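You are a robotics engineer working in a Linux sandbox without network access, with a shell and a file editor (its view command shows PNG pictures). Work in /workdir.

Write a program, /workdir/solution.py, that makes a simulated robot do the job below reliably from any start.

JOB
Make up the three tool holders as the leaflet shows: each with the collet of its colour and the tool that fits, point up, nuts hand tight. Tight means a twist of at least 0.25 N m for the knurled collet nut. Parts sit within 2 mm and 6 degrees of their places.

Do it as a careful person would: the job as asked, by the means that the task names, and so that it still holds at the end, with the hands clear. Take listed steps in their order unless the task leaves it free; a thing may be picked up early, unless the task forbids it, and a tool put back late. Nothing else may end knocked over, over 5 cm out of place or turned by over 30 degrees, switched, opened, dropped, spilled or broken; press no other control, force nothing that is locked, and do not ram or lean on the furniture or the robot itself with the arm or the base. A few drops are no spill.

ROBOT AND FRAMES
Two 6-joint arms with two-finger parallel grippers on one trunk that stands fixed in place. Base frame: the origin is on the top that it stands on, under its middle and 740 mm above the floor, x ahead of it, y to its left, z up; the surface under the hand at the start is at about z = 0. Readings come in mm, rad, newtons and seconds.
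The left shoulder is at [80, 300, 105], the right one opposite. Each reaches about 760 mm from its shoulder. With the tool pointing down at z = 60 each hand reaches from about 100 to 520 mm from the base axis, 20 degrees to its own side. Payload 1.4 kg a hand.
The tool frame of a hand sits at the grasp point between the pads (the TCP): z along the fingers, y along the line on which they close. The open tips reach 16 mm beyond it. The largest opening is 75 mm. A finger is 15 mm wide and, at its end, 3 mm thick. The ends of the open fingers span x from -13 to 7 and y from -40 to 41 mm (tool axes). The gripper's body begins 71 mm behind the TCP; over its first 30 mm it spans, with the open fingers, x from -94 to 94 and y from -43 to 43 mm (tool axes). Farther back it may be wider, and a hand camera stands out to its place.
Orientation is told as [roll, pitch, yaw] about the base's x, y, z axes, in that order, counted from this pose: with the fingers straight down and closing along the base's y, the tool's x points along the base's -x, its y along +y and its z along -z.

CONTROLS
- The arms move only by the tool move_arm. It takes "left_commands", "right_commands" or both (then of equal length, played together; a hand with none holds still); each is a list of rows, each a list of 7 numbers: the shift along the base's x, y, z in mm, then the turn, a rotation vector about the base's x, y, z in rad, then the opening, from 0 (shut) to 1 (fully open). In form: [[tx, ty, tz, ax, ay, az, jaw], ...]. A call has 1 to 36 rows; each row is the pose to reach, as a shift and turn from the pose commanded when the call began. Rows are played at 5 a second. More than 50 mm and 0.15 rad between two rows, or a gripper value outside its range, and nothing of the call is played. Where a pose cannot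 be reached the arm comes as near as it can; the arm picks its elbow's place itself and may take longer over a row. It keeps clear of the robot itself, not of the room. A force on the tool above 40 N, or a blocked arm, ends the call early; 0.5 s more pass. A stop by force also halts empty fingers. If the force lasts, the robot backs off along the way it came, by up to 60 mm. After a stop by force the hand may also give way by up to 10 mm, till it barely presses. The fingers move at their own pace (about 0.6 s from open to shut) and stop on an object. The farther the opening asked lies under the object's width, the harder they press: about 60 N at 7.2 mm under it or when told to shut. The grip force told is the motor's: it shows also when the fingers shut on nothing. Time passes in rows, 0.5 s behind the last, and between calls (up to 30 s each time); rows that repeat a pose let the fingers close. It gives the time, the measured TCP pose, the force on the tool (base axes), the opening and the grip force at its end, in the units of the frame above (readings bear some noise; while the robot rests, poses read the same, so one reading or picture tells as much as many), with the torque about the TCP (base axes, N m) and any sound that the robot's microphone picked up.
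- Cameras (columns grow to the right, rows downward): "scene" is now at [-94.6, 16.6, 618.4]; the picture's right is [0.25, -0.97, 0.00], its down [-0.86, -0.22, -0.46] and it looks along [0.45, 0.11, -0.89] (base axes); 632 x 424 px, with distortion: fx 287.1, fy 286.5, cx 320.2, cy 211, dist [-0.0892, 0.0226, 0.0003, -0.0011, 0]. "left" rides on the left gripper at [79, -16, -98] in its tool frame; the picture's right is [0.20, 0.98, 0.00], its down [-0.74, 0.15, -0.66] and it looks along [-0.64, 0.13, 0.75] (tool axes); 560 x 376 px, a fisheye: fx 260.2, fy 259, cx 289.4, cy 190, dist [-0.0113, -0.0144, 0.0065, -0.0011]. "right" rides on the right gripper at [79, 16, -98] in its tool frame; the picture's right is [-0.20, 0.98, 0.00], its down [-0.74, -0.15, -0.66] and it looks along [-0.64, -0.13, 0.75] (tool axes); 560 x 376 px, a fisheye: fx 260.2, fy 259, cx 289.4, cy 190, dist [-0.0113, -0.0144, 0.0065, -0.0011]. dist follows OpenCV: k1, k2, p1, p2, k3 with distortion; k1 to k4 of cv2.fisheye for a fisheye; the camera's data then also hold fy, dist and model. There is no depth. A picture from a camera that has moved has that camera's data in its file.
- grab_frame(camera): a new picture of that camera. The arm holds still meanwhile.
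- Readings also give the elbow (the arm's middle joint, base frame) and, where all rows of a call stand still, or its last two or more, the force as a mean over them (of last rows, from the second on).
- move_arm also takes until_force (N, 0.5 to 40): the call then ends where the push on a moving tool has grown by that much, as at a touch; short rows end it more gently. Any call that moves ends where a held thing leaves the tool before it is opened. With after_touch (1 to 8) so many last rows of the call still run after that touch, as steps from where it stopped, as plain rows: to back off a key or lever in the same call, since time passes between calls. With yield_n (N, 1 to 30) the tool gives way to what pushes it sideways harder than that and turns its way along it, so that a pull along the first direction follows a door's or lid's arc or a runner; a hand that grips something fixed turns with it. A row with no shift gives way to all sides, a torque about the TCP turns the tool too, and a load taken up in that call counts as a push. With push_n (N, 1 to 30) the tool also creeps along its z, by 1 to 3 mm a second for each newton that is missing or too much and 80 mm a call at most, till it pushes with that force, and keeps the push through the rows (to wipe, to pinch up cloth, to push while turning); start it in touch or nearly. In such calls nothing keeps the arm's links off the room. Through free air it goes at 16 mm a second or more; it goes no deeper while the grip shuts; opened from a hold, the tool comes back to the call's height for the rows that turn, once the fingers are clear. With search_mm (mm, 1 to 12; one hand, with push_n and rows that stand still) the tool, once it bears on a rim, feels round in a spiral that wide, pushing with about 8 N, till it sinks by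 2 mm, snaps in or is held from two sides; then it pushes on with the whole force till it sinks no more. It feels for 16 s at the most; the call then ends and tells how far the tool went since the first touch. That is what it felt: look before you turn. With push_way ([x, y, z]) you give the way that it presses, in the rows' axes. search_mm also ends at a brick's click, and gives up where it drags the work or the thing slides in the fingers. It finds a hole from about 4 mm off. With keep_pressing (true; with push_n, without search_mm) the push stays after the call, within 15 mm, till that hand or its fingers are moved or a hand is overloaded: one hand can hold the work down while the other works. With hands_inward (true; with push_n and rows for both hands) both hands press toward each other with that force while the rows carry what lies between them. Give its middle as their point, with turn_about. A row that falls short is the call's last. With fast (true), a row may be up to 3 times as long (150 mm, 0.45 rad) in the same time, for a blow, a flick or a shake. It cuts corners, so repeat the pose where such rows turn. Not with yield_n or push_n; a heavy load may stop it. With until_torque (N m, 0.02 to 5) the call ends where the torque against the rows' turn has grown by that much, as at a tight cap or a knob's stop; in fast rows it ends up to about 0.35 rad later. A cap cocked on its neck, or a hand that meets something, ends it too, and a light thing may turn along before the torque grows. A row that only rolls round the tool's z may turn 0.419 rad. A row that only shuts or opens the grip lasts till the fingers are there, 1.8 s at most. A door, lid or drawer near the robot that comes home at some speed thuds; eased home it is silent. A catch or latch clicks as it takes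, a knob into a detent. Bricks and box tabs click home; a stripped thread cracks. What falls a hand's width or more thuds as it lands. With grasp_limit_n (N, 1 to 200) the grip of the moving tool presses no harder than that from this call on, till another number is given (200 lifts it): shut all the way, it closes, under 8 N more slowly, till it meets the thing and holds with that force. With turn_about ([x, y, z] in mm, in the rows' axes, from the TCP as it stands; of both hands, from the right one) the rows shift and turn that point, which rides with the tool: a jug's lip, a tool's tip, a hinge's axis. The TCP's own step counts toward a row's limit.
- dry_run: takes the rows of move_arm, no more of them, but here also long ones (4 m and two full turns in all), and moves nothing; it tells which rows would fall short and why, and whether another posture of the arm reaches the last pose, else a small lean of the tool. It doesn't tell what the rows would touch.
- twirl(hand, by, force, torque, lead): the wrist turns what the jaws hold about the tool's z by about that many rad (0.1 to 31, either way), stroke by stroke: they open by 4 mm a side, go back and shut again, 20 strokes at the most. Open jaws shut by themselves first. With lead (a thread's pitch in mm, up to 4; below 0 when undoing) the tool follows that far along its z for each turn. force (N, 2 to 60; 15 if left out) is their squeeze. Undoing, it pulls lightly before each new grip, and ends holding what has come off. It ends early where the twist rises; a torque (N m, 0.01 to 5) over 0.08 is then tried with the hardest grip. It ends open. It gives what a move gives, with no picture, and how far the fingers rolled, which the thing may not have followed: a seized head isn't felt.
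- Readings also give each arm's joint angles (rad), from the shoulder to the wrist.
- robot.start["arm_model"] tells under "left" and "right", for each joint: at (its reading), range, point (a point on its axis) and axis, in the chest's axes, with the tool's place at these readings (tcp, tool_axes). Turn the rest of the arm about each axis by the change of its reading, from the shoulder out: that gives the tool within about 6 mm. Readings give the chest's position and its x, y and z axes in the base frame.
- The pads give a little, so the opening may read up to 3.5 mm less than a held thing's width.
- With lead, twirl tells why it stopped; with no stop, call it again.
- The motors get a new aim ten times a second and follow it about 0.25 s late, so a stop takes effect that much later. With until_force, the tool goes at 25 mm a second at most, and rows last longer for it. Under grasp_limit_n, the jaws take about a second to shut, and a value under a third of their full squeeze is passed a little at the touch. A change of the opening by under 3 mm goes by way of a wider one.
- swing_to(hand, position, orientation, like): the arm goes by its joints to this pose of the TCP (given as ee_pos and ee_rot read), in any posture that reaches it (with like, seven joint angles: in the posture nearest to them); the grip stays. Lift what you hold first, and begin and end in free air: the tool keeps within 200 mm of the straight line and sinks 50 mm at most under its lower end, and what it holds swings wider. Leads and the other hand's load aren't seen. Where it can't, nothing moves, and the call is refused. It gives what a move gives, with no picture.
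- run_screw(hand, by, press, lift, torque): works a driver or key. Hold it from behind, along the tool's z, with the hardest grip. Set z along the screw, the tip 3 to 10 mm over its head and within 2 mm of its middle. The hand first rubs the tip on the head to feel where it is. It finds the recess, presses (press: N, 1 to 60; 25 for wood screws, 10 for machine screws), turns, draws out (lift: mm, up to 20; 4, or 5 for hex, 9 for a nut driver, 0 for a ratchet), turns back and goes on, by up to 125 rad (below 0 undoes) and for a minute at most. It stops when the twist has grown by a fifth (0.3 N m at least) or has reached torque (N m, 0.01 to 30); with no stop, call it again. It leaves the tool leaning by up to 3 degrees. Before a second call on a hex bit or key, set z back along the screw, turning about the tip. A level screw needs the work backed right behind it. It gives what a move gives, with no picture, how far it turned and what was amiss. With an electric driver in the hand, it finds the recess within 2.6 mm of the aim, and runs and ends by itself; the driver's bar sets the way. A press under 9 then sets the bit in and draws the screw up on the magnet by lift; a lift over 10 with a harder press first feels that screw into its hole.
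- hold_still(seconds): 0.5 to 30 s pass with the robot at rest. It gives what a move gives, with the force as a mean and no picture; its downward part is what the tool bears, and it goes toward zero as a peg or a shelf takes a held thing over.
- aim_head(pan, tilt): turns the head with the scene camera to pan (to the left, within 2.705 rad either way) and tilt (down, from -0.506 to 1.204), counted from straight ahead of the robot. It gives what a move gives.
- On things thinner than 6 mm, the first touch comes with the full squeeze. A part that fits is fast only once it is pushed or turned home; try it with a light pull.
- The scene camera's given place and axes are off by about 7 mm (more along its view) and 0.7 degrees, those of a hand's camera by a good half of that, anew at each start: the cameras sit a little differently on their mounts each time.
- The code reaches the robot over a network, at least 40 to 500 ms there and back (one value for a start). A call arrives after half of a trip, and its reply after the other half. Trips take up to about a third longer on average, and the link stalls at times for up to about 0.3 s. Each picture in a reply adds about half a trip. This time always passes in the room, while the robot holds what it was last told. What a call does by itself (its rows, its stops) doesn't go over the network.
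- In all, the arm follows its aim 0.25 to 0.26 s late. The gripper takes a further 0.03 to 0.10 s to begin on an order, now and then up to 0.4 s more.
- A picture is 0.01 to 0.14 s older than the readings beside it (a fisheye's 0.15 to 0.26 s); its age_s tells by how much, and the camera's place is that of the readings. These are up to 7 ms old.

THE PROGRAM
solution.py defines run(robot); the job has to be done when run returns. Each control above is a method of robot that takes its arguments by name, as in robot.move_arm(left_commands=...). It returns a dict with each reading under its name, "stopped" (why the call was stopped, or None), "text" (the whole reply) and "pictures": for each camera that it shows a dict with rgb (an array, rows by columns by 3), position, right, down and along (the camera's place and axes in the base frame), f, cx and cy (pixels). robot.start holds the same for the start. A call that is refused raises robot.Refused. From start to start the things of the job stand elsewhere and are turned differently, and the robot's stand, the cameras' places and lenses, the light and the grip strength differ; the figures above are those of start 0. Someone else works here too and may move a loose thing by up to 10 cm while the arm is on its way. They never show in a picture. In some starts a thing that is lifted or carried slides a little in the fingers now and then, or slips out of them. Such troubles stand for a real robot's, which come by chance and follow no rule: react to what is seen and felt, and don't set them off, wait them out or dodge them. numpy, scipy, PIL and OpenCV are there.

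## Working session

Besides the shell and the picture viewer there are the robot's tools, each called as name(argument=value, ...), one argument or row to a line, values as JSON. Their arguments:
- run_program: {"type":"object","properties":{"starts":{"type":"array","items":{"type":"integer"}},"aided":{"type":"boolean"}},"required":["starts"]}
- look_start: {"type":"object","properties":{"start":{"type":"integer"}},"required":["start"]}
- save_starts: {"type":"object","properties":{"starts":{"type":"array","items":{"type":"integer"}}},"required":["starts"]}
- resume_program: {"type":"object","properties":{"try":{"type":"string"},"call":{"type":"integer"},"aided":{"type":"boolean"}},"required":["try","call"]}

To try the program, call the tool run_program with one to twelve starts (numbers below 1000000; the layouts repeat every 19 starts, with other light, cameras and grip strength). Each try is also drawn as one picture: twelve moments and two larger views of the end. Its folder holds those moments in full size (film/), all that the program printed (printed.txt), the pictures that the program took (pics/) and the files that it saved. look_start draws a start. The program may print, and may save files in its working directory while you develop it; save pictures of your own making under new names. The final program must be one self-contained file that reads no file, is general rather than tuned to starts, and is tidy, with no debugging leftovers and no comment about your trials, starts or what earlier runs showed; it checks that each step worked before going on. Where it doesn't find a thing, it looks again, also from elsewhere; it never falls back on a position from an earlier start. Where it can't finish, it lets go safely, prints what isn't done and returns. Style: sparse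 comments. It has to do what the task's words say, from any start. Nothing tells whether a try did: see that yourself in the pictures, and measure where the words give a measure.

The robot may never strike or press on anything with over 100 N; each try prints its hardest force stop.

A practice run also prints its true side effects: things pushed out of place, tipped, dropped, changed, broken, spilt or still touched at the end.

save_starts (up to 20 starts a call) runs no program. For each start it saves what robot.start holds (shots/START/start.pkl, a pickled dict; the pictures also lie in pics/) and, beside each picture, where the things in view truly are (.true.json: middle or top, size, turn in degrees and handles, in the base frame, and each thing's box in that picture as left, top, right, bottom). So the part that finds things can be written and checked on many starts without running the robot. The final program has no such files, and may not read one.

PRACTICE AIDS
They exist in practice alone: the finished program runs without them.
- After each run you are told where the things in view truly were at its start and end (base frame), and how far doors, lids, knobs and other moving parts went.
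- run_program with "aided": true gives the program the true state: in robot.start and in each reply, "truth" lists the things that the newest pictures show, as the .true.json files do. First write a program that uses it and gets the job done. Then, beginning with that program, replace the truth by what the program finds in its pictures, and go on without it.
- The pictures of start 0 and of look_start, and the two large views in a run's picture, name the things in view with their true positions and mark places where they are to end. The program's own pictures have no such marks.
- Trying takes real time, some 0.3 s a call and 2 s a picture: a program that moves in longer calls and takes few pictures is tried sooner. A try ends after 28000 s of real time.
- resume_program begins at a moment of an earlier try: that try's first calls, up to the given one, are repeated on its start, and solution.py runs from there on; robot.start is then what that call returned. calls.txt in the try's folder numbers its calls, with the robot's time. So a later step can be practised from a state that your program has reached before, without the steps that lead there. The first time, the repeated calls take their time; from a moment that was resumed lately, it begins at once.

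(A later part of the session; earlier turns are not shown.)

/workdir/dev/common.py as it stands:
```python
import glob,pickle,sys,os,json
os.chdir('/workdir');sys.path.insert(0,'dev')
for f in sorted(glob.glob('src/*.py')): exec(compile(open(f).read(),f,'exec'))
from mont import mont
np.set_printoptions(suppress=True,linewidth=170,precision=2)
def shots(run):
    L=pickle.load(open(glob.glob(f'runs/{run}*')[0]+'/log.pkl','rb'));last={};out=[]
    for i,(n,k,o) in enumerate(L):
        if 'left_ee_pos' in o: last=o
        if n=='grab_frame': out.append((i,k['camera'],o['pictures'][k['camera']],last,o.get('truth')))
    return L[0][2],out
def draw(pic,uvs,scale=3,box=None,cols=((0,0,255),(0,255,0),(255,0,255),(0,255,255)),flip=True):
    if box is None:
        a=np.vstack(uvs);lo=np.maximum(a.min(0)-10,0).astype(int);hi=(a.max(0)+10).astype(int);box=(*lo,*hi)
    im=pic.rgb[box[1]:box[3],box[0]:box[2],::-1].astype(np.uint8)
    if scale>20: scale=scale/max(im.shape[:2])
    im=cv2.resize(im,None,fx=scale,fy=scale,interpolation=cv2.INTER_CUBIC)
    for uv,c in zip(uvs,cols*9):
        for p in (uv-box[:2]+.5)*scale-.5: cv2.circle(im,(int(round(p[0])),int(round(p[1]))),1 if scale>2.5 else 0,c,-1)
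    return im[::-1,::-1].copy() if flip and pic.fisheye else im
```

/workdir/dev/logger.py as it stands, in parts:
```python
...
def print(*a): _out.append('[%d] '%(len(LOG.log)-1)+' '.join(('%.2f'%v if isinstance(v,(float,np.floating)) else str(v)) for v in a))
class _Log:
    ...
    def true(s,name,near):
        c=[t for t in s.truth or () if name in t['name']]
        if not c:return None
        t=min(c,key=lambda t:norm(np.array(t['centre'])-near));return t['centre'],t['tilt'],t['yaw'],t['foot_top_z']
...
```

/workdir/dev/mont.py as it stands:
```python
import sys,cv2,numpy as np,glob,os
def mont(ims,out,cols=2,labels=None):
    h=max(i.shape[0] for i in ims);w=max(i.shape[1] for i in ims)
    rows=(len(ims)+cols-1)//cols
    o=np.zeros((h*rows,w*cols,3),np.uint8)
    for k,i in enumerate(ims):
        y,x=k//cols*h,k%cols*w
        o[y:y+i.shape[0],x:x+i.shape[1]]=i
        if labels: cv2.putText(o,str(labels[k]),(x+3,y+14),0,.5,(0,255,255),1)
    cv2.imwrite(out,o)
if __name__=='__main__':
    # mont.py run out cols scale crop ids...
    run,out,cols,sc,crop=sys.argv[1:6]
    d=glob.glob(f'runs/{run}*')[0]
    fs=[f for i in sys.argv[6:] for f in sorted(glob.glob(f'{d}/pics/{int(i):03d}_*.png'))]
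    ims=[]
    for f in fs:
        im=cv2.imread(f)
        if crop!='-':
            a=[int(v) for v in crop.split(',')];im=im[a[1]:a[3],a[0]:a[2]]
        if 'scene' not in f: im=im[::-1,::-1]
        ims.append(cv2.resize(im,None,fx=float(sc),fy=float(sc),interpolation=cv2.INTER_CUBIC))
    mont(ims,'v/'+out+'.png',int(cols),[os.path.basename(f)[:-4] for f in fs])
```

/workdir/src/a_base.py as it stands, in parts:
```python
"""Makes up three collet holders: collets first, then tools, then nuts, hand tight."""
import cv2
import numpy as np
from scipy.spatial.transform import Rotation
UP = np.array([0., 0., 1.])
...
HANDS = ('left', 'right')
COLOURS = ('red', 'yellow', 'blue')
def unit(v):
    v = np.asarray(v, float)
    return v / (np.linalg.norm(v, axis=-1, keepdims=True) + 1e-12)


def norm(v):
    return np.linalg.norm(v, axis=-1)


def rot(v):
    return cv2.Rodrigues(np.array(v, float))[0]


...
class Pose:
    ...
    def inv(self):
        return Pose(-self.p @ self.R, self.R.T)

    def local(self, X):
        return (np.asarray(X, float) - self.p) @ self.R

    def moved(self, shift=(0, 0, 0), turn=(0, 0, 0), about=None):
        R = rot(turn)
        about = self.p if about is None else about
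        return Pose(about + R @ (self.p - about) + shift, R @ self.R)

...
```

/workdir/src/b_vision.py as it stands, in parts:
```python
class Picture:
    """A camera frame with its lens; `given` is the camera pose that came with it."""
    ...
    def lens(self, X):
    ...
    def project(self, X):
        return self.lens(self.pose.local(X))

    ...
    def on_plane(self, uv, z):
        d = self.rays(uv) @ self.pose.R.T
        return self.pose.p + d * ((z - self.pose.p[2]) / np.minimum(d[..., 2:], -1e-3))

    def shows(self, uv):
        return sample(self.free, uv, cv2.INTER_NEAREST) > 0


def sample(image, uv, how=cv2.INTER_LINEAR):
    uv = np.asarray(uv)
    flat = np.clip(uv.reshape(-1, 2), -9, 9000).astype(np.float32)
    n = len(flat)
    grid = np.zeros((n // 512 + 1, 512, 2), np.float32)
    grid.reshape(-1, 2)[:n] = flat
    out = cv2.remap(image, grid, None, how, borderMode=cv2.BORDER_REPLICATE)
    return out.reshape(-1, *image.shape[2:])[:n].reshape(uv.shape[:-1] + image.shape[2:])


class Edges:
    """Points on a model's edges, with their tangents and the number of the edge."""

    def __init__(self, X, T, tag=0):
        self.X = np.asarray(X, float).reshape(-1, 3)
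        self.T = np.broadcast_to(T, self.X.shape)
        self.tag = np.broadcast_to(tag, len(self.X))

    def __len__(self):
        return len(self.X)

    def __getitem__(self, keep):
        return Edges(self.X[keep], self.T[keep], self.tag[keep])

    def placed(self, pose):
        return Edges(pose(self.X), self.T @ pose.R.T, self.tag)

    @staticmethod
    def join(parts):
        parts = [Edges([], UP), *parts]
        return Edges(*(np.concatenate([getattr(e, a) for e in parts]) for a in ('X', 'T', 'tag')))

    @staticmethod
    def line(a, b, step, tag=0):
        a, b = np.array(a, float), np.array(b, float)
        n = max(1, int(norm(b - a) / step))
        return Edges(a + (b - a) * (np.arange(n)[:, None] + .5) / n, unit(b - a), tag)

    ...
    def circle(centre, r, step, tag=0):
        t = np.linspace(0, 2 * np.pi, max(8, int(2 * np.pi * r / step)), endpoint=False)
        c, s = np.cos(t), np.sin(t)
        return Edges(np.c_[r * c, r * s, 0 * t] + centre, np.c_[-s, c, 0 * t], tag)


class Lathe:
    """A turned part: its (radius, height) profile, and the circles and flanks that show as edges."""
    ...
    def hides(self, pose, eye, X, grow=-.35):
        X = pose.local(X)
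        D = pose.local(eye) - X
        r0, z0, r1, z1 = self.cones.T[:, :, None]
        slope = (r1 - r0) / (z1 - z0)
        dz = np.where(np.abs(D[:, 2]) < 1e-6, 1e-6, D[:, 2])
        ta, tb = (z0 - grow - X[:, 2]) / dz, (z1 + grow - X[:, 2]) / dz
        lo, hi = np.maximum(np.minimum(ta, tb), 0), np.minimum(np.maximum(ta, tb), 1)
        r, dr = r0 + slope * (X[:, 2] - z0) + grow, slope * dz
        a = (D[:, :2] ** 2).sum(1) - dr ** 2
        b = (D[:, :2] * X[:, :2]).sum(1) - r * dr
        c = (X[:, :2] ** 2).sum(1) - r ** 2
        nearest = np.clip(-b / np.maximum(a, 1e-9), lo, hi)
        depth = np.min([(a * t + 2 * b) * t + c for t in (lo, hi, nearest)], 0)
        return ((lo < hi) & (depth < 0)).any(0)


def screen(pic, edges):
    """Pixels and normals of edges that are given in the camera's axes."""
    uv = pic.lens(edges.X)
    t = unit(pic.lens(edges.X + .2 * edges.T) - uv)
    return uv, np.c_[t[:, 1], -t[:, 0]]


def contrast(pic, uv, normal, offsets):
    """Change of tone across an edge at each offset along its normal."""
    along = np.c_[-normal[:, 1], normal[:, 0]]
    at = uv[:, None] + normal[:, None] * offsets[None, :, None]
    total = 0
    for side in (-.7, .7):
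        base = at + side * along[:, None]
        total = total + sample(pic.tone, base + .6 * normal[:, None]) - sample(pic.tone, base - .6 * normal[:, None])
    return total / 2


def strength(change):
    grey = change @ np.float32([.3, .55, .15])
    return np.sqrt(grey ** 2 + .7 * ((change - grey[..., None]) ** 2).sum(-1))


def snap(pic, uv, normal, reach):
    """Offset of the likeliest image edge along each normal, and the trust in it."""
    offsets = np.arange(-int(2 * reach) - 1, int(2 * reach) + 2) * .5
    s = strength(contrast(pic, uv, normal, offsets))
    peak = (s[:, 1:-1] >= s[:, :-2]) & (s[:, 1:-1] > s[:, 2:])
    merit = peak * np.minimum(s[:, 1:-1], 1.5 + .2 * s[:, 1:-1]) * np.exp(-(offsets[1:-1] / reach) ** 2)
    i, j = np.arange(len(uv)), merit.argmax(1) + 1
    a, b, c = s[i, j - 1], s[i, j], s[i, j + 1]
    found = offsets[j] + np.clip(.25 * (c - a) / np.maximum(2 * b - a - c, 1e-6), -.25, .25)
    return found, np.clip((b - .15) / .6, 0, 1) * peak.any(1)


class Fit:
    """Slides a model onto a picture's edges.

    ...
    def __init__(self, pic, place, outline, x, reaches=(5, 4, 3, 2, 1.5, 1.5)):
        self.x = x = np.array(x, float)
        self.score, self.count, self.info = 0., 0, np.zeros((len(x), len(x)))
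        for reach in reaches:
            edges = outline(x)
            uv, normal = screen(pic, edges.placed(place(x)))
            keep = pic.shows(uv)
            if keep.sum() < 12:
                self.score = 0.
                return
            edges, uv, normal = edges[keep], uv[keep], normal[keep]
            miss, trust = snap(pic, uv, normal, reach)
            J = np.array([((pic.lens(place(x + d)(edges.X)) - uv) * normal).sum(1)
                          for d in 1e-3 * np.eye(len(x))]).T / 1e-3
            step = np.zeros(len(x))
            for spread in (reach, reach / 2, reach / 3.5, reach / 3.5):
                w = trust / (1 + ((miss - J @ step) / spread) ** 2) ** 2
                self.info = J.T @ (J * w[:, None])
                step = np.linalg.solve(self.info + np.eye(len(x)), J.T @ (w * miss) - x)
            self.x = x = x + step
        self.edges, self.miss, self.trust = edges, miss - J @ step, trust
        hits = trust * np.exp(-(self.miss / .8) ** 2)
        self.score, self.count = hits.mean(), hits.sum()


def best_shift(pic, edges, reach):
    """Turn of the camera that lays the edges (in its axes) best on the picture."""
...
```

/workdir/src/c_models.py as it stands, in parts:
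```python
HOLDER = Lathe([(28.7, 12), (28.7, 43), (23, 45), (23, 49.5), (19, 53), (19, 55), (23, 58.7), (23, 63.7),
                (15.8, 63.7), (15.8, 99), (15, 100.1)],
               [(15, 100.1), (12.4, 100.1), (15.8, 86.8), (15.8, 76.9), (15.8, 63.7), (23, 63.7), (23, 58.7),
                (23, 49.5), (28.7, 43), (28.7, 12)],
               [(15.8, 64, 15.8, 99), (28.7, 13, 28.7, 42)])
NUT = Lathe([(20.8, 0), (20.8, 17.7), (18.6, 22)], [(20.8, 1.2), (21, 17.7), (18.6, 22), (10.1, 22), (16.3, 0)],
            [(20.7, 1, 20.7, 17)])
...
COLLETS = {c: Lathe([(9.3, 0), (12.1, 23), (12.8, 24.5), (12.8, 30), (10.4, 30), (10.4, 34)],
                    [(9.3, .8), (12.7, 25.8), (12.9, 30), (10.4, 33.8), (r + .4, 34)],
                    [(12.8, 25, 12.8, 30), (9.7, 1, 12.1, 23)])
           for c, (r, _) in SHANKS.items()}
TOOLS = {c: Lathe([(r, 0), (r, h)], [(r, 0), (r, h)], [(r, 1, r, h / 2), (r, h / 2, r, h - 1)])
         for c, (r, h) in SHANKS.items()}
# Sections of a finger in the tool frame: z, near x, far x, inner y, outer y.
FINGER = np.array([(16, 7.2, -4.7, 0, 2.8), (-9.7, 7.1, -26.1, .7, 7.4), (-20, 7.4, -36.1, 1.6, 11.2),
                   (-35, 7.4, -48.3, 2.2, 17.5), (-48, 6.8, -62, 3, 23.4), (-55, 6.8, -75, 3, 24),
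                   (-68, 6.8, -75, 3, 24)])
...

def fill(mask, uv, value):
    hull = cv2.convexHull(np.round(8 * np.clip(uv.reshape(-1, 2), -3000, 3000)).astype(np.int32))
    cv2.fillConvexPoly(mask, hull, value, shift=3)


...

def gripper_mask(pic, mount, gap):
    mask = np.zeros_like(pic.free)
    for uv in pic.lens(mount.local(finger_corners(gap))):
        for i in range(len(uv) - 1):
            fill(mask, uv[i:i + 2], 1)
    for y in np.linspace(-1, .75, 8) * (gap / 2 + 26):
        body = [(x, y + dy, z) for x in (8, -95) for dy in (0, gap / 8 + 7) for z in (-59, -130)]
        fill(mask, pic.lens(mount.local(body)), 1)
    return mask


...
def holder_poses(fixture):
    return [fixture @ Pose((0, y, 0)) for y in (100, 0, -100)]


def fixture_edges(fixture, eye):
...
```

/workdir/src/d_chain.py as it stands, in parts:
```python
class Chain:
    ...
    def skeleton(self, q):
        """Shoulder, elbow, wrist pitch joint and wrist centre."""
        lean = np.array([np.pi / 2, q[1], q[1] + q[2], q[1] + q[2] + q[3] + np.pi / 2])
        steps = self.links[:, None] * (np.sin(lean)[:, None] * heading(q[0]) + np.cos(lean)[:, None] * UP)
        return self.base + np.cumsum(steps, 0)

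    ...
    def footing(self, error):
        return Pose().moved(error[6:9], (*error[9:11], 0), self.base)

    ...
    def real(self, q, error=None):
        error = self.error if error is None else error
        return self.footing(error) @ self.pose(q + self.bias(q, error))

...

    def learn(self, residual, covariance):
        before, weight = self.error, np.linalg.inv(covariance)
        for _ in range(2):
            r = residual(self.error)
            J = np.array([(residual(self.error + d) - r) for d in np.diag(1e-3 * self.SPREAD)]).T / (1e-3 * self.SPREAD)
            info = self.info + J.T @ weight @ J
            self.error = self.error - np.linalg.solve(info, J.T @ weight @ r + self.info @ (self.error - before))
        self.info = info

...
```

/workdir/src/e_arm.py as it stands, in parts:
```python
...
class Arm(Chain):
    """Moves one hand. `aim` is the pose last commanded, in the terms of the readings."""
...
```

View /workdir/v/a.png

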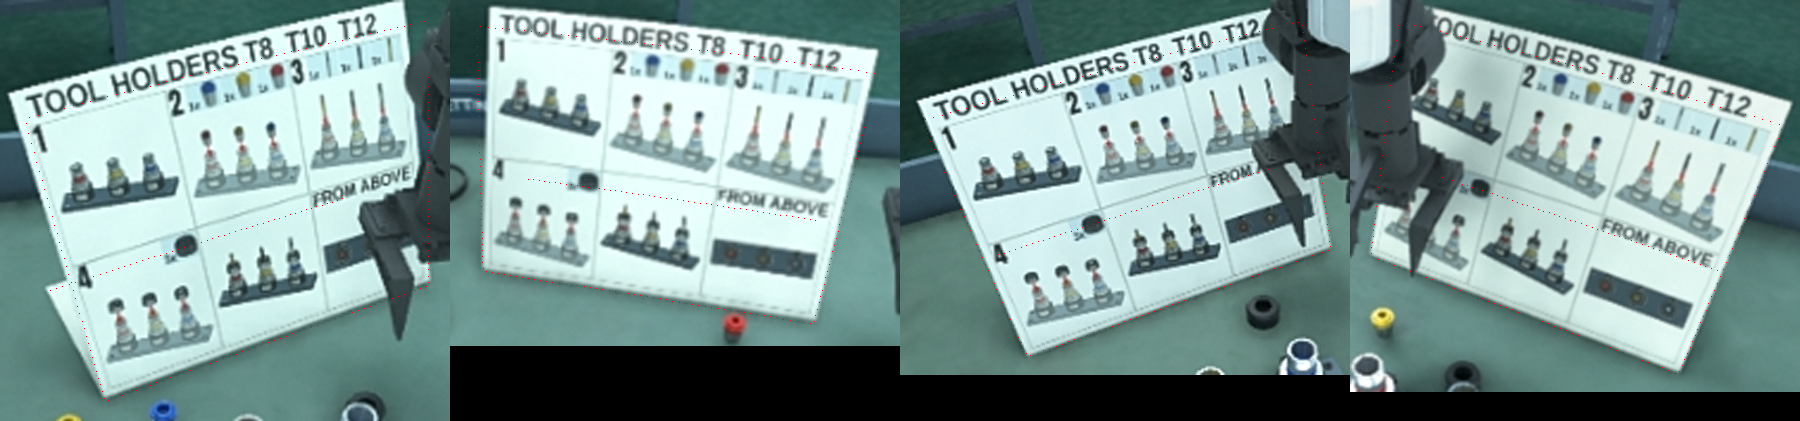

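```bash
cd /workdir; python3 - <<'E'
s=open('src/b_vision.py').read()
s=s.replace('''        return sample(self.free, uv, cv2.INTER_NEAREST) > 0

''','''        return sample(self.free, uv, cv2.INTER_NEAREST) > 0

    @cached_property
    def tints(self):
        """Maps from 0 to 1 of the colours that matter, all measured against the bench top."""
        uv = self.project(grid(self.pose.p + (350 * np.eye(3)[0] if not self.fisheye else 0), 300, 12))
        log = np.log(self.rgb + 8)
        bench = sample(log, uv)[self.shows(uv)]
        log = log - np.median(bench if len(bench) > 50 else log[self.free > 0], 0)
        light, warm, cool = log.mean(2), log[..., 0] - log[..., 1], log[..., 2] - log[..., 1]
        dull = ramp(warm, .55, .42) * ramp(np.abs(cool), .3, .2)
        return dict(red=ramp(warm, .45, .7) * ramp(cool, -.35, -.2),
                    yellow=ramp(cool, -.22, -.42) * ramp(warm, .1, .2) * ramp(warm, .9, .7),
                    blue=ramp(cool, .26, .38) * ramp(warm, .12, 0),
                    pale=ramp(light + 2 * warm, .35, .65) * ramp(light, -.1, .1) * dull,
                    dark=ramp(3 * (warm + cool) - .8 * light, .42, .68) * ramp(light, .3, .15) * dull,
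                    bench=ramp(np.abs(warm) + np.abs(cool), .16, .08) * ramp(np.abs(light + .15), .75, .55))


def ramp(x, zero, one):
    return np.clip((x - zero) / (one - zero), 0, 1)


def grid(centre, half, step):
    x, y = (np.arange(-h, h + 1e-6, step) for h in np.broadcast_to(half, 2))
    return np.stack(np.meshgrid(x + centre[0], y + centre[1], [0.]), -1)[:, :, 0]


def fill(mask, uv, value=1):
    hull = cv2.convexHull(np.round(8 * np.clip(uv.reshape(-1, 2), -3000, 3000)).astype(np.int32))
    return cv2.fillConvexPoly(mask, hull, value, shift=3)


def grown(mask, by):
    return cv2.dilate(mask.astype(np.uint8), cv2.getStructuringElement(cv2.MORPH_ELLIPSE, (2 * by + 1,) * 2)) > 0

''')
s=s.replace('''        return ((lo < hi) & (depth < 0)).any(0)

''','''        return ((lo < hi) & (depth < 0)).any(0)

    def distance(self, pose, X):
        X = pose.local(X)
        r0, z0, r1, z1 = self.cones.T[:, :, None]
        out, over = norm(X[:, :2]) - np.maximum(r0, r1), np.maximum(z0 - X[:, 2], X[:, 2] - z1)
        return (np.hypot(np.maximum(out, 0), np.maximum(over, 0)) + np.minimum(np.maximum(out, over), 0)).min(0)

    def pieces(self, above=-1):
        """Convex pieces, each as a cloud of points."""
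        ring = Edges.circle(0 * UP, 1, .35).X
        return [np.r_[ring * r0 + UP * z0, ring * r1 + UP * z1] for r0, z0, r1, z1 in self.cones if z0 >= above]


class Prism:
    """A convex (x, z) section, counter-clockwise, drawn out to both sides along y."""

    def __init__(self, section, half, faces, holes=()):
        self.section, self.half, self.faces, self.holes = np.array(section, float), half, faces, holes
        run = unit(np.roll(self.section, -1, 0) - self.section)
        self.normals = np.r_[np.c_[run[:, 1], 0 * run[:, 0], -run[:, 0]], [(0, 1, 0), (0, -1, 0)]]
        self.offsets = np.r_[(self.normals[:-2, ::2] * self.section).sum(1), half, half]
        self.radius, self.height = np.hypot(half, np.abs(self.section[:, 0]).max()), self.section[:, 1].max()

    def edges(self, pose, eye):
        step = norm(eye - pose.p) / 90
        (x0, z0), (x1, z1) = self.section[list(self.faces)]
        face = [(x0, -self.half, z0), (x0, self.half, z0), (x1, self.half, z1), (x1, -self.half, z1)]
        parts = [Edges.line(face[i], face[i - 1], step, i) for i in range(4)]
        parts += [Edges.circle((0, y, self.height), r, .7 * step, 4) for y, r in self.holes]
        return Edges.join(parts).placed(pose)

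    def hides(self, pose, eye, X, grow=-.35):
        start = pose.local(X) @ self.normals.T - self.offsets - grow
        rate = pose.local(eye) @ self.normals.T - self.offsets - grow - start
        t = -start / np.where(np.abs(rate) < 1e-9, 1e-9, rate)
        return np.where(rate < 0, t, 0).max(1).clip(0) < np.where(rate >= 0, t, 1).min(1).clip(None, 1)

    def distance(self, pose, X):
        d = pose.local(X) @ self.normals.T - self.offsets
        a, b = d[:, :-2].max(1), d[:, -2:].max(1)
        return np.hypot(np.maximum(a, 0), np.maximum(b, 0)) + np.minimum(np.maximum(a, b), 0)

    def pieces(self):
        cuts = np.linspace(-self.half, self.half, 7)
        return [np.array([(x, y, z) for x, z in self.section for y in pair]) for pair in zip(cuts, cuts[1:])]


def box(width, length, height, holes=()):
    x = width / 2
    return Prism([(-x, 0), (x, 0), (x, height), (-x, height)], length / 2, (2, 3), holes)

''')
open('src/b_vision.py','w').write(s)
s=open('src/a_base.py').read()
s=s.replace('import cv2\n','from functools import cached_property\n\nimport cv2\n')
open('src/a_base.py','w').write(s)
s=open('src/c_models.py').read()
a=s.index('def fill(');b=s.index('def gripper_mask')
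s=s[:a]+s[b:]
s=s.replace("], 1)\n    for y in np.l","])\n    for y in np.l").replace("local(body)), 1)","local(body)))")
s=s.replace("# Sections of a finger","""PLATE = box(80, 320, 12)
LUG = box(16, 18, 42)
COLLET_BLOCK = box(55.5, 169.5, 18, [(y, 12) for y in (-56, 0, 56)])
TOOL_BLOCK = box(55.5, 169.5, 26)
TOOL_SLOTS = [np.array([0., y, 4.]) for y in (-56, 0, 56)]
LEAFLET = Prism([(0, 0), (193, 0), (141, 265)], 210, (0, 2))
POST = Lathe([(58, 0), (58, 15), (42, 15), (42, 70), (30, 70), (30, 620)], [], [])
ARM_FOOT = Lathe([(52, 0), (52, 150)], [], [])
ARM_PLATE = box(84, 204, 3)
# Sections of a finger""")
open('src/c_models.py','w').write(s)
s=open('src/d_chain.py').read()
s=s.replace('''    def learn(self''','''    def body(self, q, gap):
        """Balls that cover the hand and the arm, with a margin that grows away from the fingertips."""
        balls = hand_balls(round(gap), 16 * -np.sign(self.base[1]))
        joints = self.footing(self.error)(self.skeleton(q))
        links = np.concatenate([np.linspace(joints[i], joints[i + 1], n)[1:] for i, n in enumerate((7, 7, 3))])[1:]
        return np.r_[self.real(q)(balls[:, :3]), links], np.r_[balls[:, 3], np.full(len(links), 50)]

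    def learn(self''')
s='''@cache
def hand_balls(gap, camera_y):
    balls = []
    for z in (14.5, 8, 1, -7, -16, -26, -37, -48, -60):
        near, far, inner, outer = (np.interp(-z, -FINGER[:, 0], FINGER[:, i]) for i in (1, 2, 3, 4))
        r = (outer - inner) / 2
        for x in np.linspace(near - r, far + r, int((near - far) / (r + 4)) + 1):
            balls += [(x, side * (gap / 2 + inner + r), z, 1.25 * r) for side in (-1, 1)]
    wide = max(gap / 2 + 10, 30)
    balls += [(x, y, -82, 25) for x in (-10, -33, -56, -78) for y in np.linspace(-wide, wide, 5)]
    balls += [(-44, 0, -125, 42), (-84, 0, -166, 46), (80, camera_y, -100, 24)]
    balls += [(x, camera_y, z, 14) for x, z in ((55, -113), (35, -122), (15, -131))]
    return np.array(balls, float)


'''+s
open('src/d_chain.py','w').write(s)
s=open('src/a_base.py').read()
s=s.replace('import cached_property','import cache, cached_property')
open('src/a_base.py','w').write(s)
E
cat > src/f_scene.py <<'E'
class Thing:
    def __init__(self, name, shape, pose=None):
        self.name, self.shape, self.pose = name, shape, pose


class Part(Thing):
    """A collet, tool or nut. `holder` is set while it sits on one."""

    def __init__(self, kind, colour=None):
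        shape = NUT if kind == 'nut' else (COLLETS if kind == 'collet' else TOOLS)[colour]
        super().__init__(kind if colour is None else f'{kind} for the {colour} holder', shape)
        self.kind, self.colour = kind, colour
        self.tint = colour if kind == 'collet' else dict(red='yellow', blue='pale').get(colour, 'dark')
        self.holder = None

    @property
    def middle(self):
        return self.pose(UP * self.shape.height / 2)


class Sighting:
    """A shape fitted to a picture, from a first pose and within the given freedoms (6 by n)."""

    def __init__(self, pic, shape, pose, freedoms, others=(), reaches=(5, 4, 3, 2, 1.5, 1.5), pivot=None):
        eye, view = pic.pose.p, pic.pose.inv()
        placed = lambda x: pose.moved(*(freedoms @ x).reshape(2, 3), pivot)
        others = [t for t in others if norm(np.cross(unit(pose.p - eye), t.pose(UP * t.shape.height / 2) - eye))
                  < t.shape.radius + t.shape.height / 2 + shape.radius + shape.height]

        def outline(x):
            edges = shape.edges(placed(x), eye)
            for thing in others:
                edges = edges[~thing.shape.hides(thing.pose, eye, edges.X, .3)]
            return edges.placed(placed(x).inv())

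        self.fit = Fit(pic, lambda x: view @ placed(x), outline, np.zeros(freedoms.shape[1]), reaches)
        self.pose, self.score = placed(self.fit.x), self.fit.score


def on_bench(shift, turn=0., rise=1.5):
    return np.diag([shift, shift, rise, .004, .004, turn])


def silhouette(pic, pose, pieces):
    mask = np.zeros_like(pic.free)
    for piece in pieces:
        X = pic.pose.local(pose(piece))
        if (X[:, 2] > 5).any():
            fill(mask, pic.lens(X[X[:, 2] > 5]))
    return mask


def paint(pic, part, pose, clear):
    """How well a part's colour fills its outline, and how much of it shows just outside."""
    inside = silhouette(pic, pose, part.shape.pieces(24 if part.kind == 'collet' else -1)) > 0
    width = int(np.sqrt(inside.sum()) / 10) + 1
    around = grown(inside, 2 * width + 1) & ~grown(inside, width) & clear
    tint = pic.tints[part.tint]
    return tint[inside & clear].sum() / ((inside & clear).sum() + 3), tint[around].sum() / (around.sum() + 3)


def peaks(score, floor, apart, most):
    score, found = score.copy(), []
    while len(found) < most and score.max() > floor:
        i, j = np.unravel_index(score.argmax(), score.shape)
        found.append((i, j))
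        score[max(i - apart, 0):i + apart + 1, max(j - apart, 0):j + apart + 1] = floor
    return found


def standing_out(layer, known, inner, outer):
    """Mean of a top view under one stencil less its mean under another, where it is known."""
    spread = lambda image, k: cv2.filter2D(image.astype(np.float32), -1, k.astype(np.float32), borderType=0)
    means = [spread(layer * known, k) / (spread(known, k) + .12 * k.sum()) for k in (inner, outer)]
    return 1.12 * (means[0] - means[1])


class Scene:
    """What is known of the bench."""

    CENTRE, HALF = (310, 0), (400, 850)

    def __init__(self, arms):
        self.arms, self.fixture = arms, None
        self.fixed = [Thing('post', POST, Pose())]
        self.feet = {arm: Thing('arm', ARM_FOOT, Pose(arm.base * (1, 1, 0))) for arm in arms}
        self.fixed += [Thing('arm plate', ARM_PLATE, foot.pose) for foot in self.feet.values()]
        self.holders = {}
        self.leaflet = Thing('leaflet', LEAFLET)
        self.tool_block, self.collet_block = Thing('tool block', TOOL_BLOCK), Thing('collet block', COLLET_BLOCK)
        self.collets, self.tools = ({c: Part(kind, c) for c in COLOURS} for kind in ('collet', 'tool'))
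        self.nuts = [Part('nut') for _ in COLOURS]

    @property
    def parts(self):
        return [*self.collets.values(), *self.tools.values(), *self.nuts]

    def things(self, *but):
        everything = [*self.fixed, *self.feet.values(), *self.holders.values(), self.leaflet, self.tool_block,
                      self.collet_block, *self.parts]
        return [t for t in everything if t.pose is not None and t not in but]

    def clear_of(self, pic, things):
        mask = np.zeros_like(pic.free)
        for thing in things:
            mask |= silhouette(pic, thing.pose, thing.shape.pieces())
        return (pic.free > 0) & ~grown(mask, 2)

    def hide_arms(self, pic, arms):
        for arm in arms:
            X, r = arm.body(arm.q, arm.gap)
            X = pic.pose.local(X)
            ahead = X[:, 2] > .3 * norm(X)
            X, r = X[ahead], r[ahead] + 6
            sizes = norm(pic.lens(X + r[:, None] * unit(np.cross(X, UP))) - pic.lens(X))
            for (u, v), size in zip(pic.lens(X), sizes):
                cv2.circle(pic.free, (int(u), int(v)), int(size) + 1, 0, -1)

    def spots(self, pic, tint, radius, heights, clear, centre, half):
        """Places where something round of that colour seems to be."""
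        step = max(2., radius / 7)
        places = grid(centre, half, step)
        pixels = [pic.project(places + UP * z) for z in heights]
        seen = [sample(clear.astype(np.uint8), uv, cv2.INTER_NEAREST) > 0 for uv in pixels]
        layer = np.min([np.where(s, sample(pic.tints[tint], uv), 1) for s, uv in zip(seen, pixels)], 0)
        n = int(1.6 * radius / step) + 1
        r = norm(grid((0, 0), n * step, step))
        score = standing_out(layer, np.any(seen, 0), r < radius, (r > radius + 3) & (r < n * step))
        return [places[ij] for ij in peaks(score, .25, int(1.5 * radius / step), 8)]

    def slabs(self, pic, height, inner, outer, angles, clear, centre, half, most):
        """Poses at which a pale patch matches stencils, given as (x from, x to, half length)."""
        places = grid(centre, half, 5)
        uv = pic.project(places + UP * height)
        layer, known = sample(pic.tints['pale'], uv), sample(clear.astype(np.uint8), uv, cv2.INTER_NEAREST)
        cells, scores = grid((0, 0), 5 * (int(np.hypot(outer[0], outer[2]) / 5) + 1), 5), []
        for a in angles:
            x, y, _ = np.moveaxis(cells @ rot(UP * a), -1, 0)
            within = [(x > x0) & (x < x1) & (np.abs(y) < h) for x0, x1, h in (inner, outer)]
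            scores.append(standing_out(layer, known, within[0], within[1] & ~within[0]))
        best = np.argmax(scores, 0)
        return [Pose(places[ij], rot(UP * angles[best[ij]])) for ij in peaks(np.max(scores, 0), .4, 10, most)]

    def find_fixture(self, pic):
        bands = [self.spots(pic, c, 10, (70,), pic.free > 0, self.CENTRE, self.HALF) for c in COLOURS]
        bands = [(p + 14 * unit((p - pic.pose.p) * (1, 1, 0)), i) for i, spots in enumerate(bands) for p in spots]
        guesses = []
        for (a, i), (b, j) in combinations(bands, 2):
            apart, turn = norm(a - b), np.arctan((b - a)[0] / ((a - b)[1] + 1e-9))
            middles = [a, b] if abs(apart - 100) < 16 else [(a + b) / 2] if abs(apart - 200) < 18 else []
            guesses += [Pose(middle, rot(UP * turn)) for middle in middles if i != j]
        given, best = pic.pose, 100
        for guess in guesses:
            edges = fixture_edges(guess, given.p).placed(given.inv())
            turned = given @ Pose(R=rot(best_shift(pic, edges, .03)))
            guess = Pose(pic.on_plane(pic.lens(turned.local(guess.p + 50 * UP)), 50) - 50 * UP, guess.R)
            placed = lambda x: guess.moved(x[:3] * 10, UP * x[3] * .05)
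            fit = Fit(pic, lambda x: given.inv() @ placed(x),
                      lambda x: fixture_edges(Pose(), placed(x).local(given.p)), np.zeros(4), (4, 3, 3, 2, 2, 1.5, 1.5))
            ring = Edges.circle(70 * UP, 16.5, 3).X
            ring = ring[ring @ placed(fit.x).local(given.p) * 0 + ring[:, 0] < -8]
            seen = np.array([[sample(pic.tints[c], pic.project(pose(ring))).mean() for c in COLOURS]
                             for pose in holder_poses(placed(fit.x))])
            order = max(permutations(range(3)), key=lambda order: seen[range(3), order].sum())
            if fit.score > .58 and fit.count > best and np.median(seen[range(3), order]) > .25:
                best, found, colours = fit.count, placed(fit.x), [COLOURS[i] for i in order]
        if best == 100:
            return False
        self.fixture = Pose(found.p * (1, 1, 0), found.R)
        poses = holder_poses(self.fixture)
        self.holders = {c: Thing(f'{c} holder', HOLDER, pose) for c, pose in zip(colours, poses)}
        self.fixed += [Thing('plate', PLATE, self.fixture)] + [Thing('lug', LUG, p @ Pose((34, 0, 0))) for p in poses]
        return True

    def register(self, pic, doubt, extra=()):
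        """Corrects a picture's pose by the fixture; gives the result's covariance if it worked."""
        guess, wide = pic.pose, np.sqrt(np.trace(doubt[3:, 3:]))
        others = [t for t in self.things() if isinstance(t, Part) or t is self.tool_block] + list(extra)
        if wide > .018:
            edges = fixture_edges(self.fixture, guess.p).placed(guess.inv())
            guess = guess @ Pose(R=rot(best_shift(pic, edges, min(2 * wide, .17))))
        root = 2 * np.linalg.cholesky(doubt)
        camera = lambda x: guess.moved(*(root @ x).reshape(2, 3))

        def outline(x):
            eye = camera(x).p
            edges = fixture_edges(self.fixture, eye)
            for thing in others:
                edges = edges[~thing.shape.hides(thing.pose, eye, edges.X, 1)]
            return edges

        reaches = (8, 6, 5, 4, 3, 2, 1.5, 1.5) if wide > .03 else (4, 3, 2, 1.5, 1.5)
        fit = Fit(pic, lambda x: camera(x).inv(), outline, np.zeros(6), reaches)
        pic.fit = fit
        if fit.score > .45 and fit.count > 80:
            pic.pose = camera(fit.x)
            return root @ np.linalg.inv(fit.info / 4 + .05 * np.eye(6)) @ root.T

    def find_leaflet(self, pic):
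        guesses = self.slabs(pic, 0, (0, 25, 210), (-25, 25, 235), np.arange(-1.2, 1.2, .05), pic.free > 0,
                             self.CENTRE, self.HALF, 3)
        fits = [Sighting(pic, LEAFLET, g, on_bench(15, .05), (), (9, 7, 5, 4, 3, 2, 2)) for g in guesses]
        fits = [f for f in fits if f.score > .5 and f.fit.count > 40]
        if fits:
            self.leaflet.pose = max(fits, key=lambda f: f.fit.count).pose

    def slot_tints(self, pic, block):
        """For each slot of a tool block at that pose, how much it looks like each tool."""
        seen = []
        for slot in TOOL_SLOTS:
            uv = pic.project(block(slot + UP * np.arange(28., 62, 2)[:, None]))
            seen.append([(sample(pic.tints[t.tint], uv) * pic.shows(uv)).mean() for t in self.tools.values()])
        return np.array(seen)

    def find_blocks(self, pic, centre=CENTRE, half=HALF):
        others = self.things(self.tool_block, self.collet_block, *self.tools.values())
        clear = self.clear_of(pic, [t for t in others if not isinstance(t, Part)])
        for guess in self.slabs(pic, 22, (-28, 28, 85), (-46, 46, 105), np.arange(-1.55, 1.6, .1), clear,
                                centre, half, 4):
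            full, empty = (Sighting(pic, shape, guess, on_bench(10, .08), others, (8, 6, 4, 3, 2, 1.5))
                           for shape in (TOOL_BLOCK, COLLET_BLOCK))
            if empty.score > .5 and empty.fit.share(4) > .55:
                self.collet_block.pose = empty.pose
            elif full.score > .55 and min(full.fit.share(0, 2), full.fit.share(1, 3)) > .4:
                self.set_tool_block(pic, full.pose)

    def set_tool_block(self, pic, pose):
        before = self.tool_block.pose
        if before is None:
            seen = self.slot_tints(pic, pose)
            order = max(permutations(range(3)), key=lambda order: seen[order, range(3)] @ (2, 1, .2))
            if seen[order[0], 0] < .3 or seen[order[1], 1] < .3:
                return
            for tool, slot in zip(self.tools.values(), order):
                tool.pose = pose @ Pose(TOOL_SLOTS[slot])
        else:
            if pose.R[:, 0] @ before.R[:, 0] < 0:
                pose = pose.moved(turn=UP * np.pi)
            for tool in filter(self.in_block, self.tools.values()):
                tool.pose = pose @ before.inv() @ tool.pose
        self.tool_block.pose = pose

    def in_block(self, part):
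        block = self.tool_block.pose
        return (part.kind == 'tool' and part.pose is not None and part.pose.z[2] > .9
                and min(norm(block(TOOL_SLOTS) - part.pose.p)) < 6)

    def sightings(self, pic, part, centre=CENTRE, half=HALF):
        """Where parts like this one show on the bench, the best first."""
        others = self.things(*(p for p in self.parts if p.shape is part.shape and p.holder is None))
        alike = [t for t in others if t in self.holders.values() or getattr(t, 'tint', None) == part.tint]
        clear = self.clear_of(pic, others if part.tint == 'dark' else alike)
        radius, heights = (20, (3, 19)) if part.kind == 'nut' else (12, (27, 32))
        found = []
        for place in self.spots(pic, part.tint, radius, heights, clear, centre, half):
            seen = Sighting(pic, part.shape, Pose(place), on_bench(5), others,
                            (6, 4, 3, 2, 1.5, 1.5) if pic.fisheye else (2, 1.5, 1.5))
            inside, outside = paint(pic, part, seen.pose, clear)
            uv = pic.project(Edges.circle(place, 45, 6).X)
            bench = sample(pic.tints['bench'], uv)[sample(clear.astype(np.uint8), uv, cv2.INTER_NEAREST) > 0]
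            room = min(t.shape.distance(t.pose, [seen.pose(10 * UP)])[0] for t in others)
            seen.merit = seen.score + inside - outside
            seen.why = np.array([seen.score, inside, outside, bench.sum() / (len(bench) + 1), room, seen.fit.count])
            if seen.score > .45 and inside - outside > .45 and bench.sum() > .3 * len(bench) + 1 and room > 4:
                found.append(seen)
        return sorted(found, key=lambda seen: -seen.merit)


E
python3 - <<'E'
s=open('/workdir/src/a_base.py').read()
s=s.replace('cached_property\n','cached_property\nfrom itertools import combinations, permutations\n',1)
open('/workdir/src/a_base.py','w').write(s)
s=open('/workdir/src/b_vision.py').read()
s=s.replace('''        hits = trust * np.exp(-(self.miss / .8) ** 2)
        self.score, self.count = hits.mean(), hits.sum()
''','''        self.hits = trust * np.exp(-(self.miss / .8) ** 2)
        self.score, self.count = self.hits.mean(), self.hits.sum()

    def share(self, *tags):
        """The score of some of the edges alone."""
        chosen = np.isin(self.edges.tag, tags)
        return self.hits[chosen].sum() / (chosen.sum() + 1)
''').replace('''        self.score, self.count, self.info = 0., 0, np.zeros((len(x), len(x)))
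''','''        self.score, self.count, self.info = 0., 0, np.zeros((len(x), len(x)))
        self.edges, self.hits = Edges.join([]), np.zeros(0)
''').replace("                self.score = 0.\n","")
open('/workdir/src/b_vision.py','w').write(s)
s=open('/workdir/src/f_scene.py').read()
s=s.replace("ring[ring @ placed(fit.x).local(given.p) * 0 + ring[:, 0] < -8]","ring[ring[:, 0] < -8]")
open('/workdir/src/f_scene.py','w').write(s)
E
cat > dev/t_scene.py <<'E'
exec(open('/workdir/dev/common.py').read())
import time
class Fake:
    def __init__(s,st):s.start=st
W=[]
for s in map(int,sys.argv[1:]) if sys.argv[1:] else sorted(map(int,os.listdir('shots'))):
    t0=time.time();d=pickle.load(open(f'shots/{s}/start.pkl','rb'));pic=Picture(d['pictures']['scene'])
    T=json.load(open(f'shots/{s}/pics/000_scene.true.json'))['things']
    arms=[Arm(Fake(d),h) for h in HANDS];S=Scene(arms);S.hide_arms(pic,arms)
    mg=[t for t in T if 'magn' in t['name']][0]['centre'];F=np.array([mg[0]-360,mg[1]-460,0])
    if not S.find_fixture(pic):print(s,'NO FIXTURE');continue
    S.register(pic,np.diag([3,3,10,.008,.008,.008])**2)
    G=Pose(F)@S.fixture.inv();S.find_leaflet(pic);S.find_blocks(pic);o=[f'{s} fix',(S.fixture.p-F)[:2].round(0),''.join(c[0] for c in S.holders)]
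    for th,loc in((S.leaflet,(96,0,0)),(S.tool_block,(0,0,0)),(S.collet_block,(0,0,0)),(S.tools['red'],(0,0,0))):
        t=[t for t in T if t['name']==(th.name if 'red' not in th.name else 'thin end mill')]
        o.append('-' if th.pose is None else int(norm((G(th.pose(loc))-t[0]['centre'])[:2])) if t else '?')
    for p in [*S.collets.values(),S.nuts[0]]:
        tt=[np.array(t['centre']) for t in T if ((p.colour or 'x')+'-r' in t['name'] or (p.kind=='nut' and 'nut' in t['name']))];got=set()
        for f in S.sightings(pic,p):
            e=[norm((G(f.pose.p)-t)[:2]) for t in tt]+[999]
            if min(e)<12:got.add(np.argmin(e));W.append(np.r_[f.why,min(e)])
            else:o.append(f'FALSE {p.tint} {G(f.pose.p).round()} {f.why}')
        o+=[f'miss {p.tint} {t[:2]}'+('' if pic.shows(pic.project(G.local(t))) else ' (hidden)') for i,t in enumerate(tt) if i not in got]
    print(*o,round(time.time()-t0,1))
print(np.percentile(W,[0,5,50,95,100],axis=0))
E
python3 dev/t_scene.py
```

```text
0 fix [ 9. -4.] ryb 17 - 10 - miss blue [209. 451.] (hidden) miss dark [424.  83.] miss dark [205. -57.] 1.8
1 fix [-4.  4.] ryb 3 - 0 - miss red [155. -57.] miss yellow [391.  65.] miss blue [395. -31.] FALSE dark [ 474. -736.   -0.] [  0.45   0.79   0.31   0.37 369.42   6.79] miss dark [540. 249.] 1.9
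2 fix [-2.  0.] ryb 15 - - - miss red [384.  25.] 1.8
3 fix [3. 4.] ryb 2 - 76 - miss red [398.  88.] miss yellow [283. 147.] FALSE dark [ 529. -530.    0.] [  0.58   0.88   0.14   0.82 280.67  13.96] 1.7
4 fix [-8.  1.] ryb 21 - 52 - miss blue [157.  79.] miss dark [374.  54.] 1.6
5 fix [0. 4.] ryb 2 - 55 - miss red [434. -99.] miss dark [184. -60.] 1.7
6 fix [1. 8.] ryb 3 1 1 1 miss blue [164.  46.] 1.6
7 fix [ 5. -1.] ryb 4 - 0 - miss blue [111.  48.] miss dark [129. -30.] 1.9
8 fix [-4.  6.] ryb 3 - 55 - miss red [394. 102.] 2.5
9 fix [13. -4.] ryb 1 - 78 - miss yellow [317. 185.] miss dark [397. 154.] miss dark [339.  76.] 2.2
10 fix [ 2. -2.] ryb 2 - 0 - miss red [462.  38.] miss yellow [515. 291.] miss blue [104.  19.] miss dark [476. 123.] miss dark [557. 106.] 1.7
11 fix [  6. -11.] ryb 6 - 54 - miss yellow [217.  76.] miss dark [207. -31.] miss dark [403. -51.] 1.8
12 fix [0. 0.] ryb 0 3 - 1 miss dark [425. 585.] (hidden) miss dark [ 385. -147.] 2.2
13 fix [6. 8.] ryb 5 - 0 - miss dark [468. 129.] 1.9
14 fix [0. 6.] ryb 5 - - - miss red [371. 163.] miss yellow [130.  33.] miss blue [462. -70.] miss dark [394.  74.] 1.7
15 fix [ -3. -14.] ryb - - 5 - miss yellow [375. 207.] miss blue [460. 270.] miss dark [406. -90.] miss dark [ 401. -435.] (hidden) 1.9
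16 fix [27. -3.] ryb 9 - - - miss blue [538.  57.] miss dark [167.  40.] 2.0
17 fix [-5. -8.] ryb 19 - 52 - miss red [249. -29.] miss yellow [552.  73.] miss blue [419. -99.] FALSE dark [ 400. -342.    0.] [ 0.88  0.93  0.    0.96 96.11 39.43] miss dark [396. 129.] miss dark [ 389. -334.] 2.5
18 fix [-3.  0.] ryb 3 - 80 - miss blue [417. -37.] miss dark [468. 188.] 1.9
[[  0.57   0.58   0.     0.65  20.52  11.58   0.1 ]
 [  0.65   0.74   0.     0.82  42.36  19.43   0.17]
 [  0.77   0.84   0.     0.97  75.45  33.5    1.23]
 [  0.86   0.95   0.     0.98 136.74  49.58  11.27]
 [  0.91   0.95   0.01   0.98 155.28  51.29  11.83]]
```

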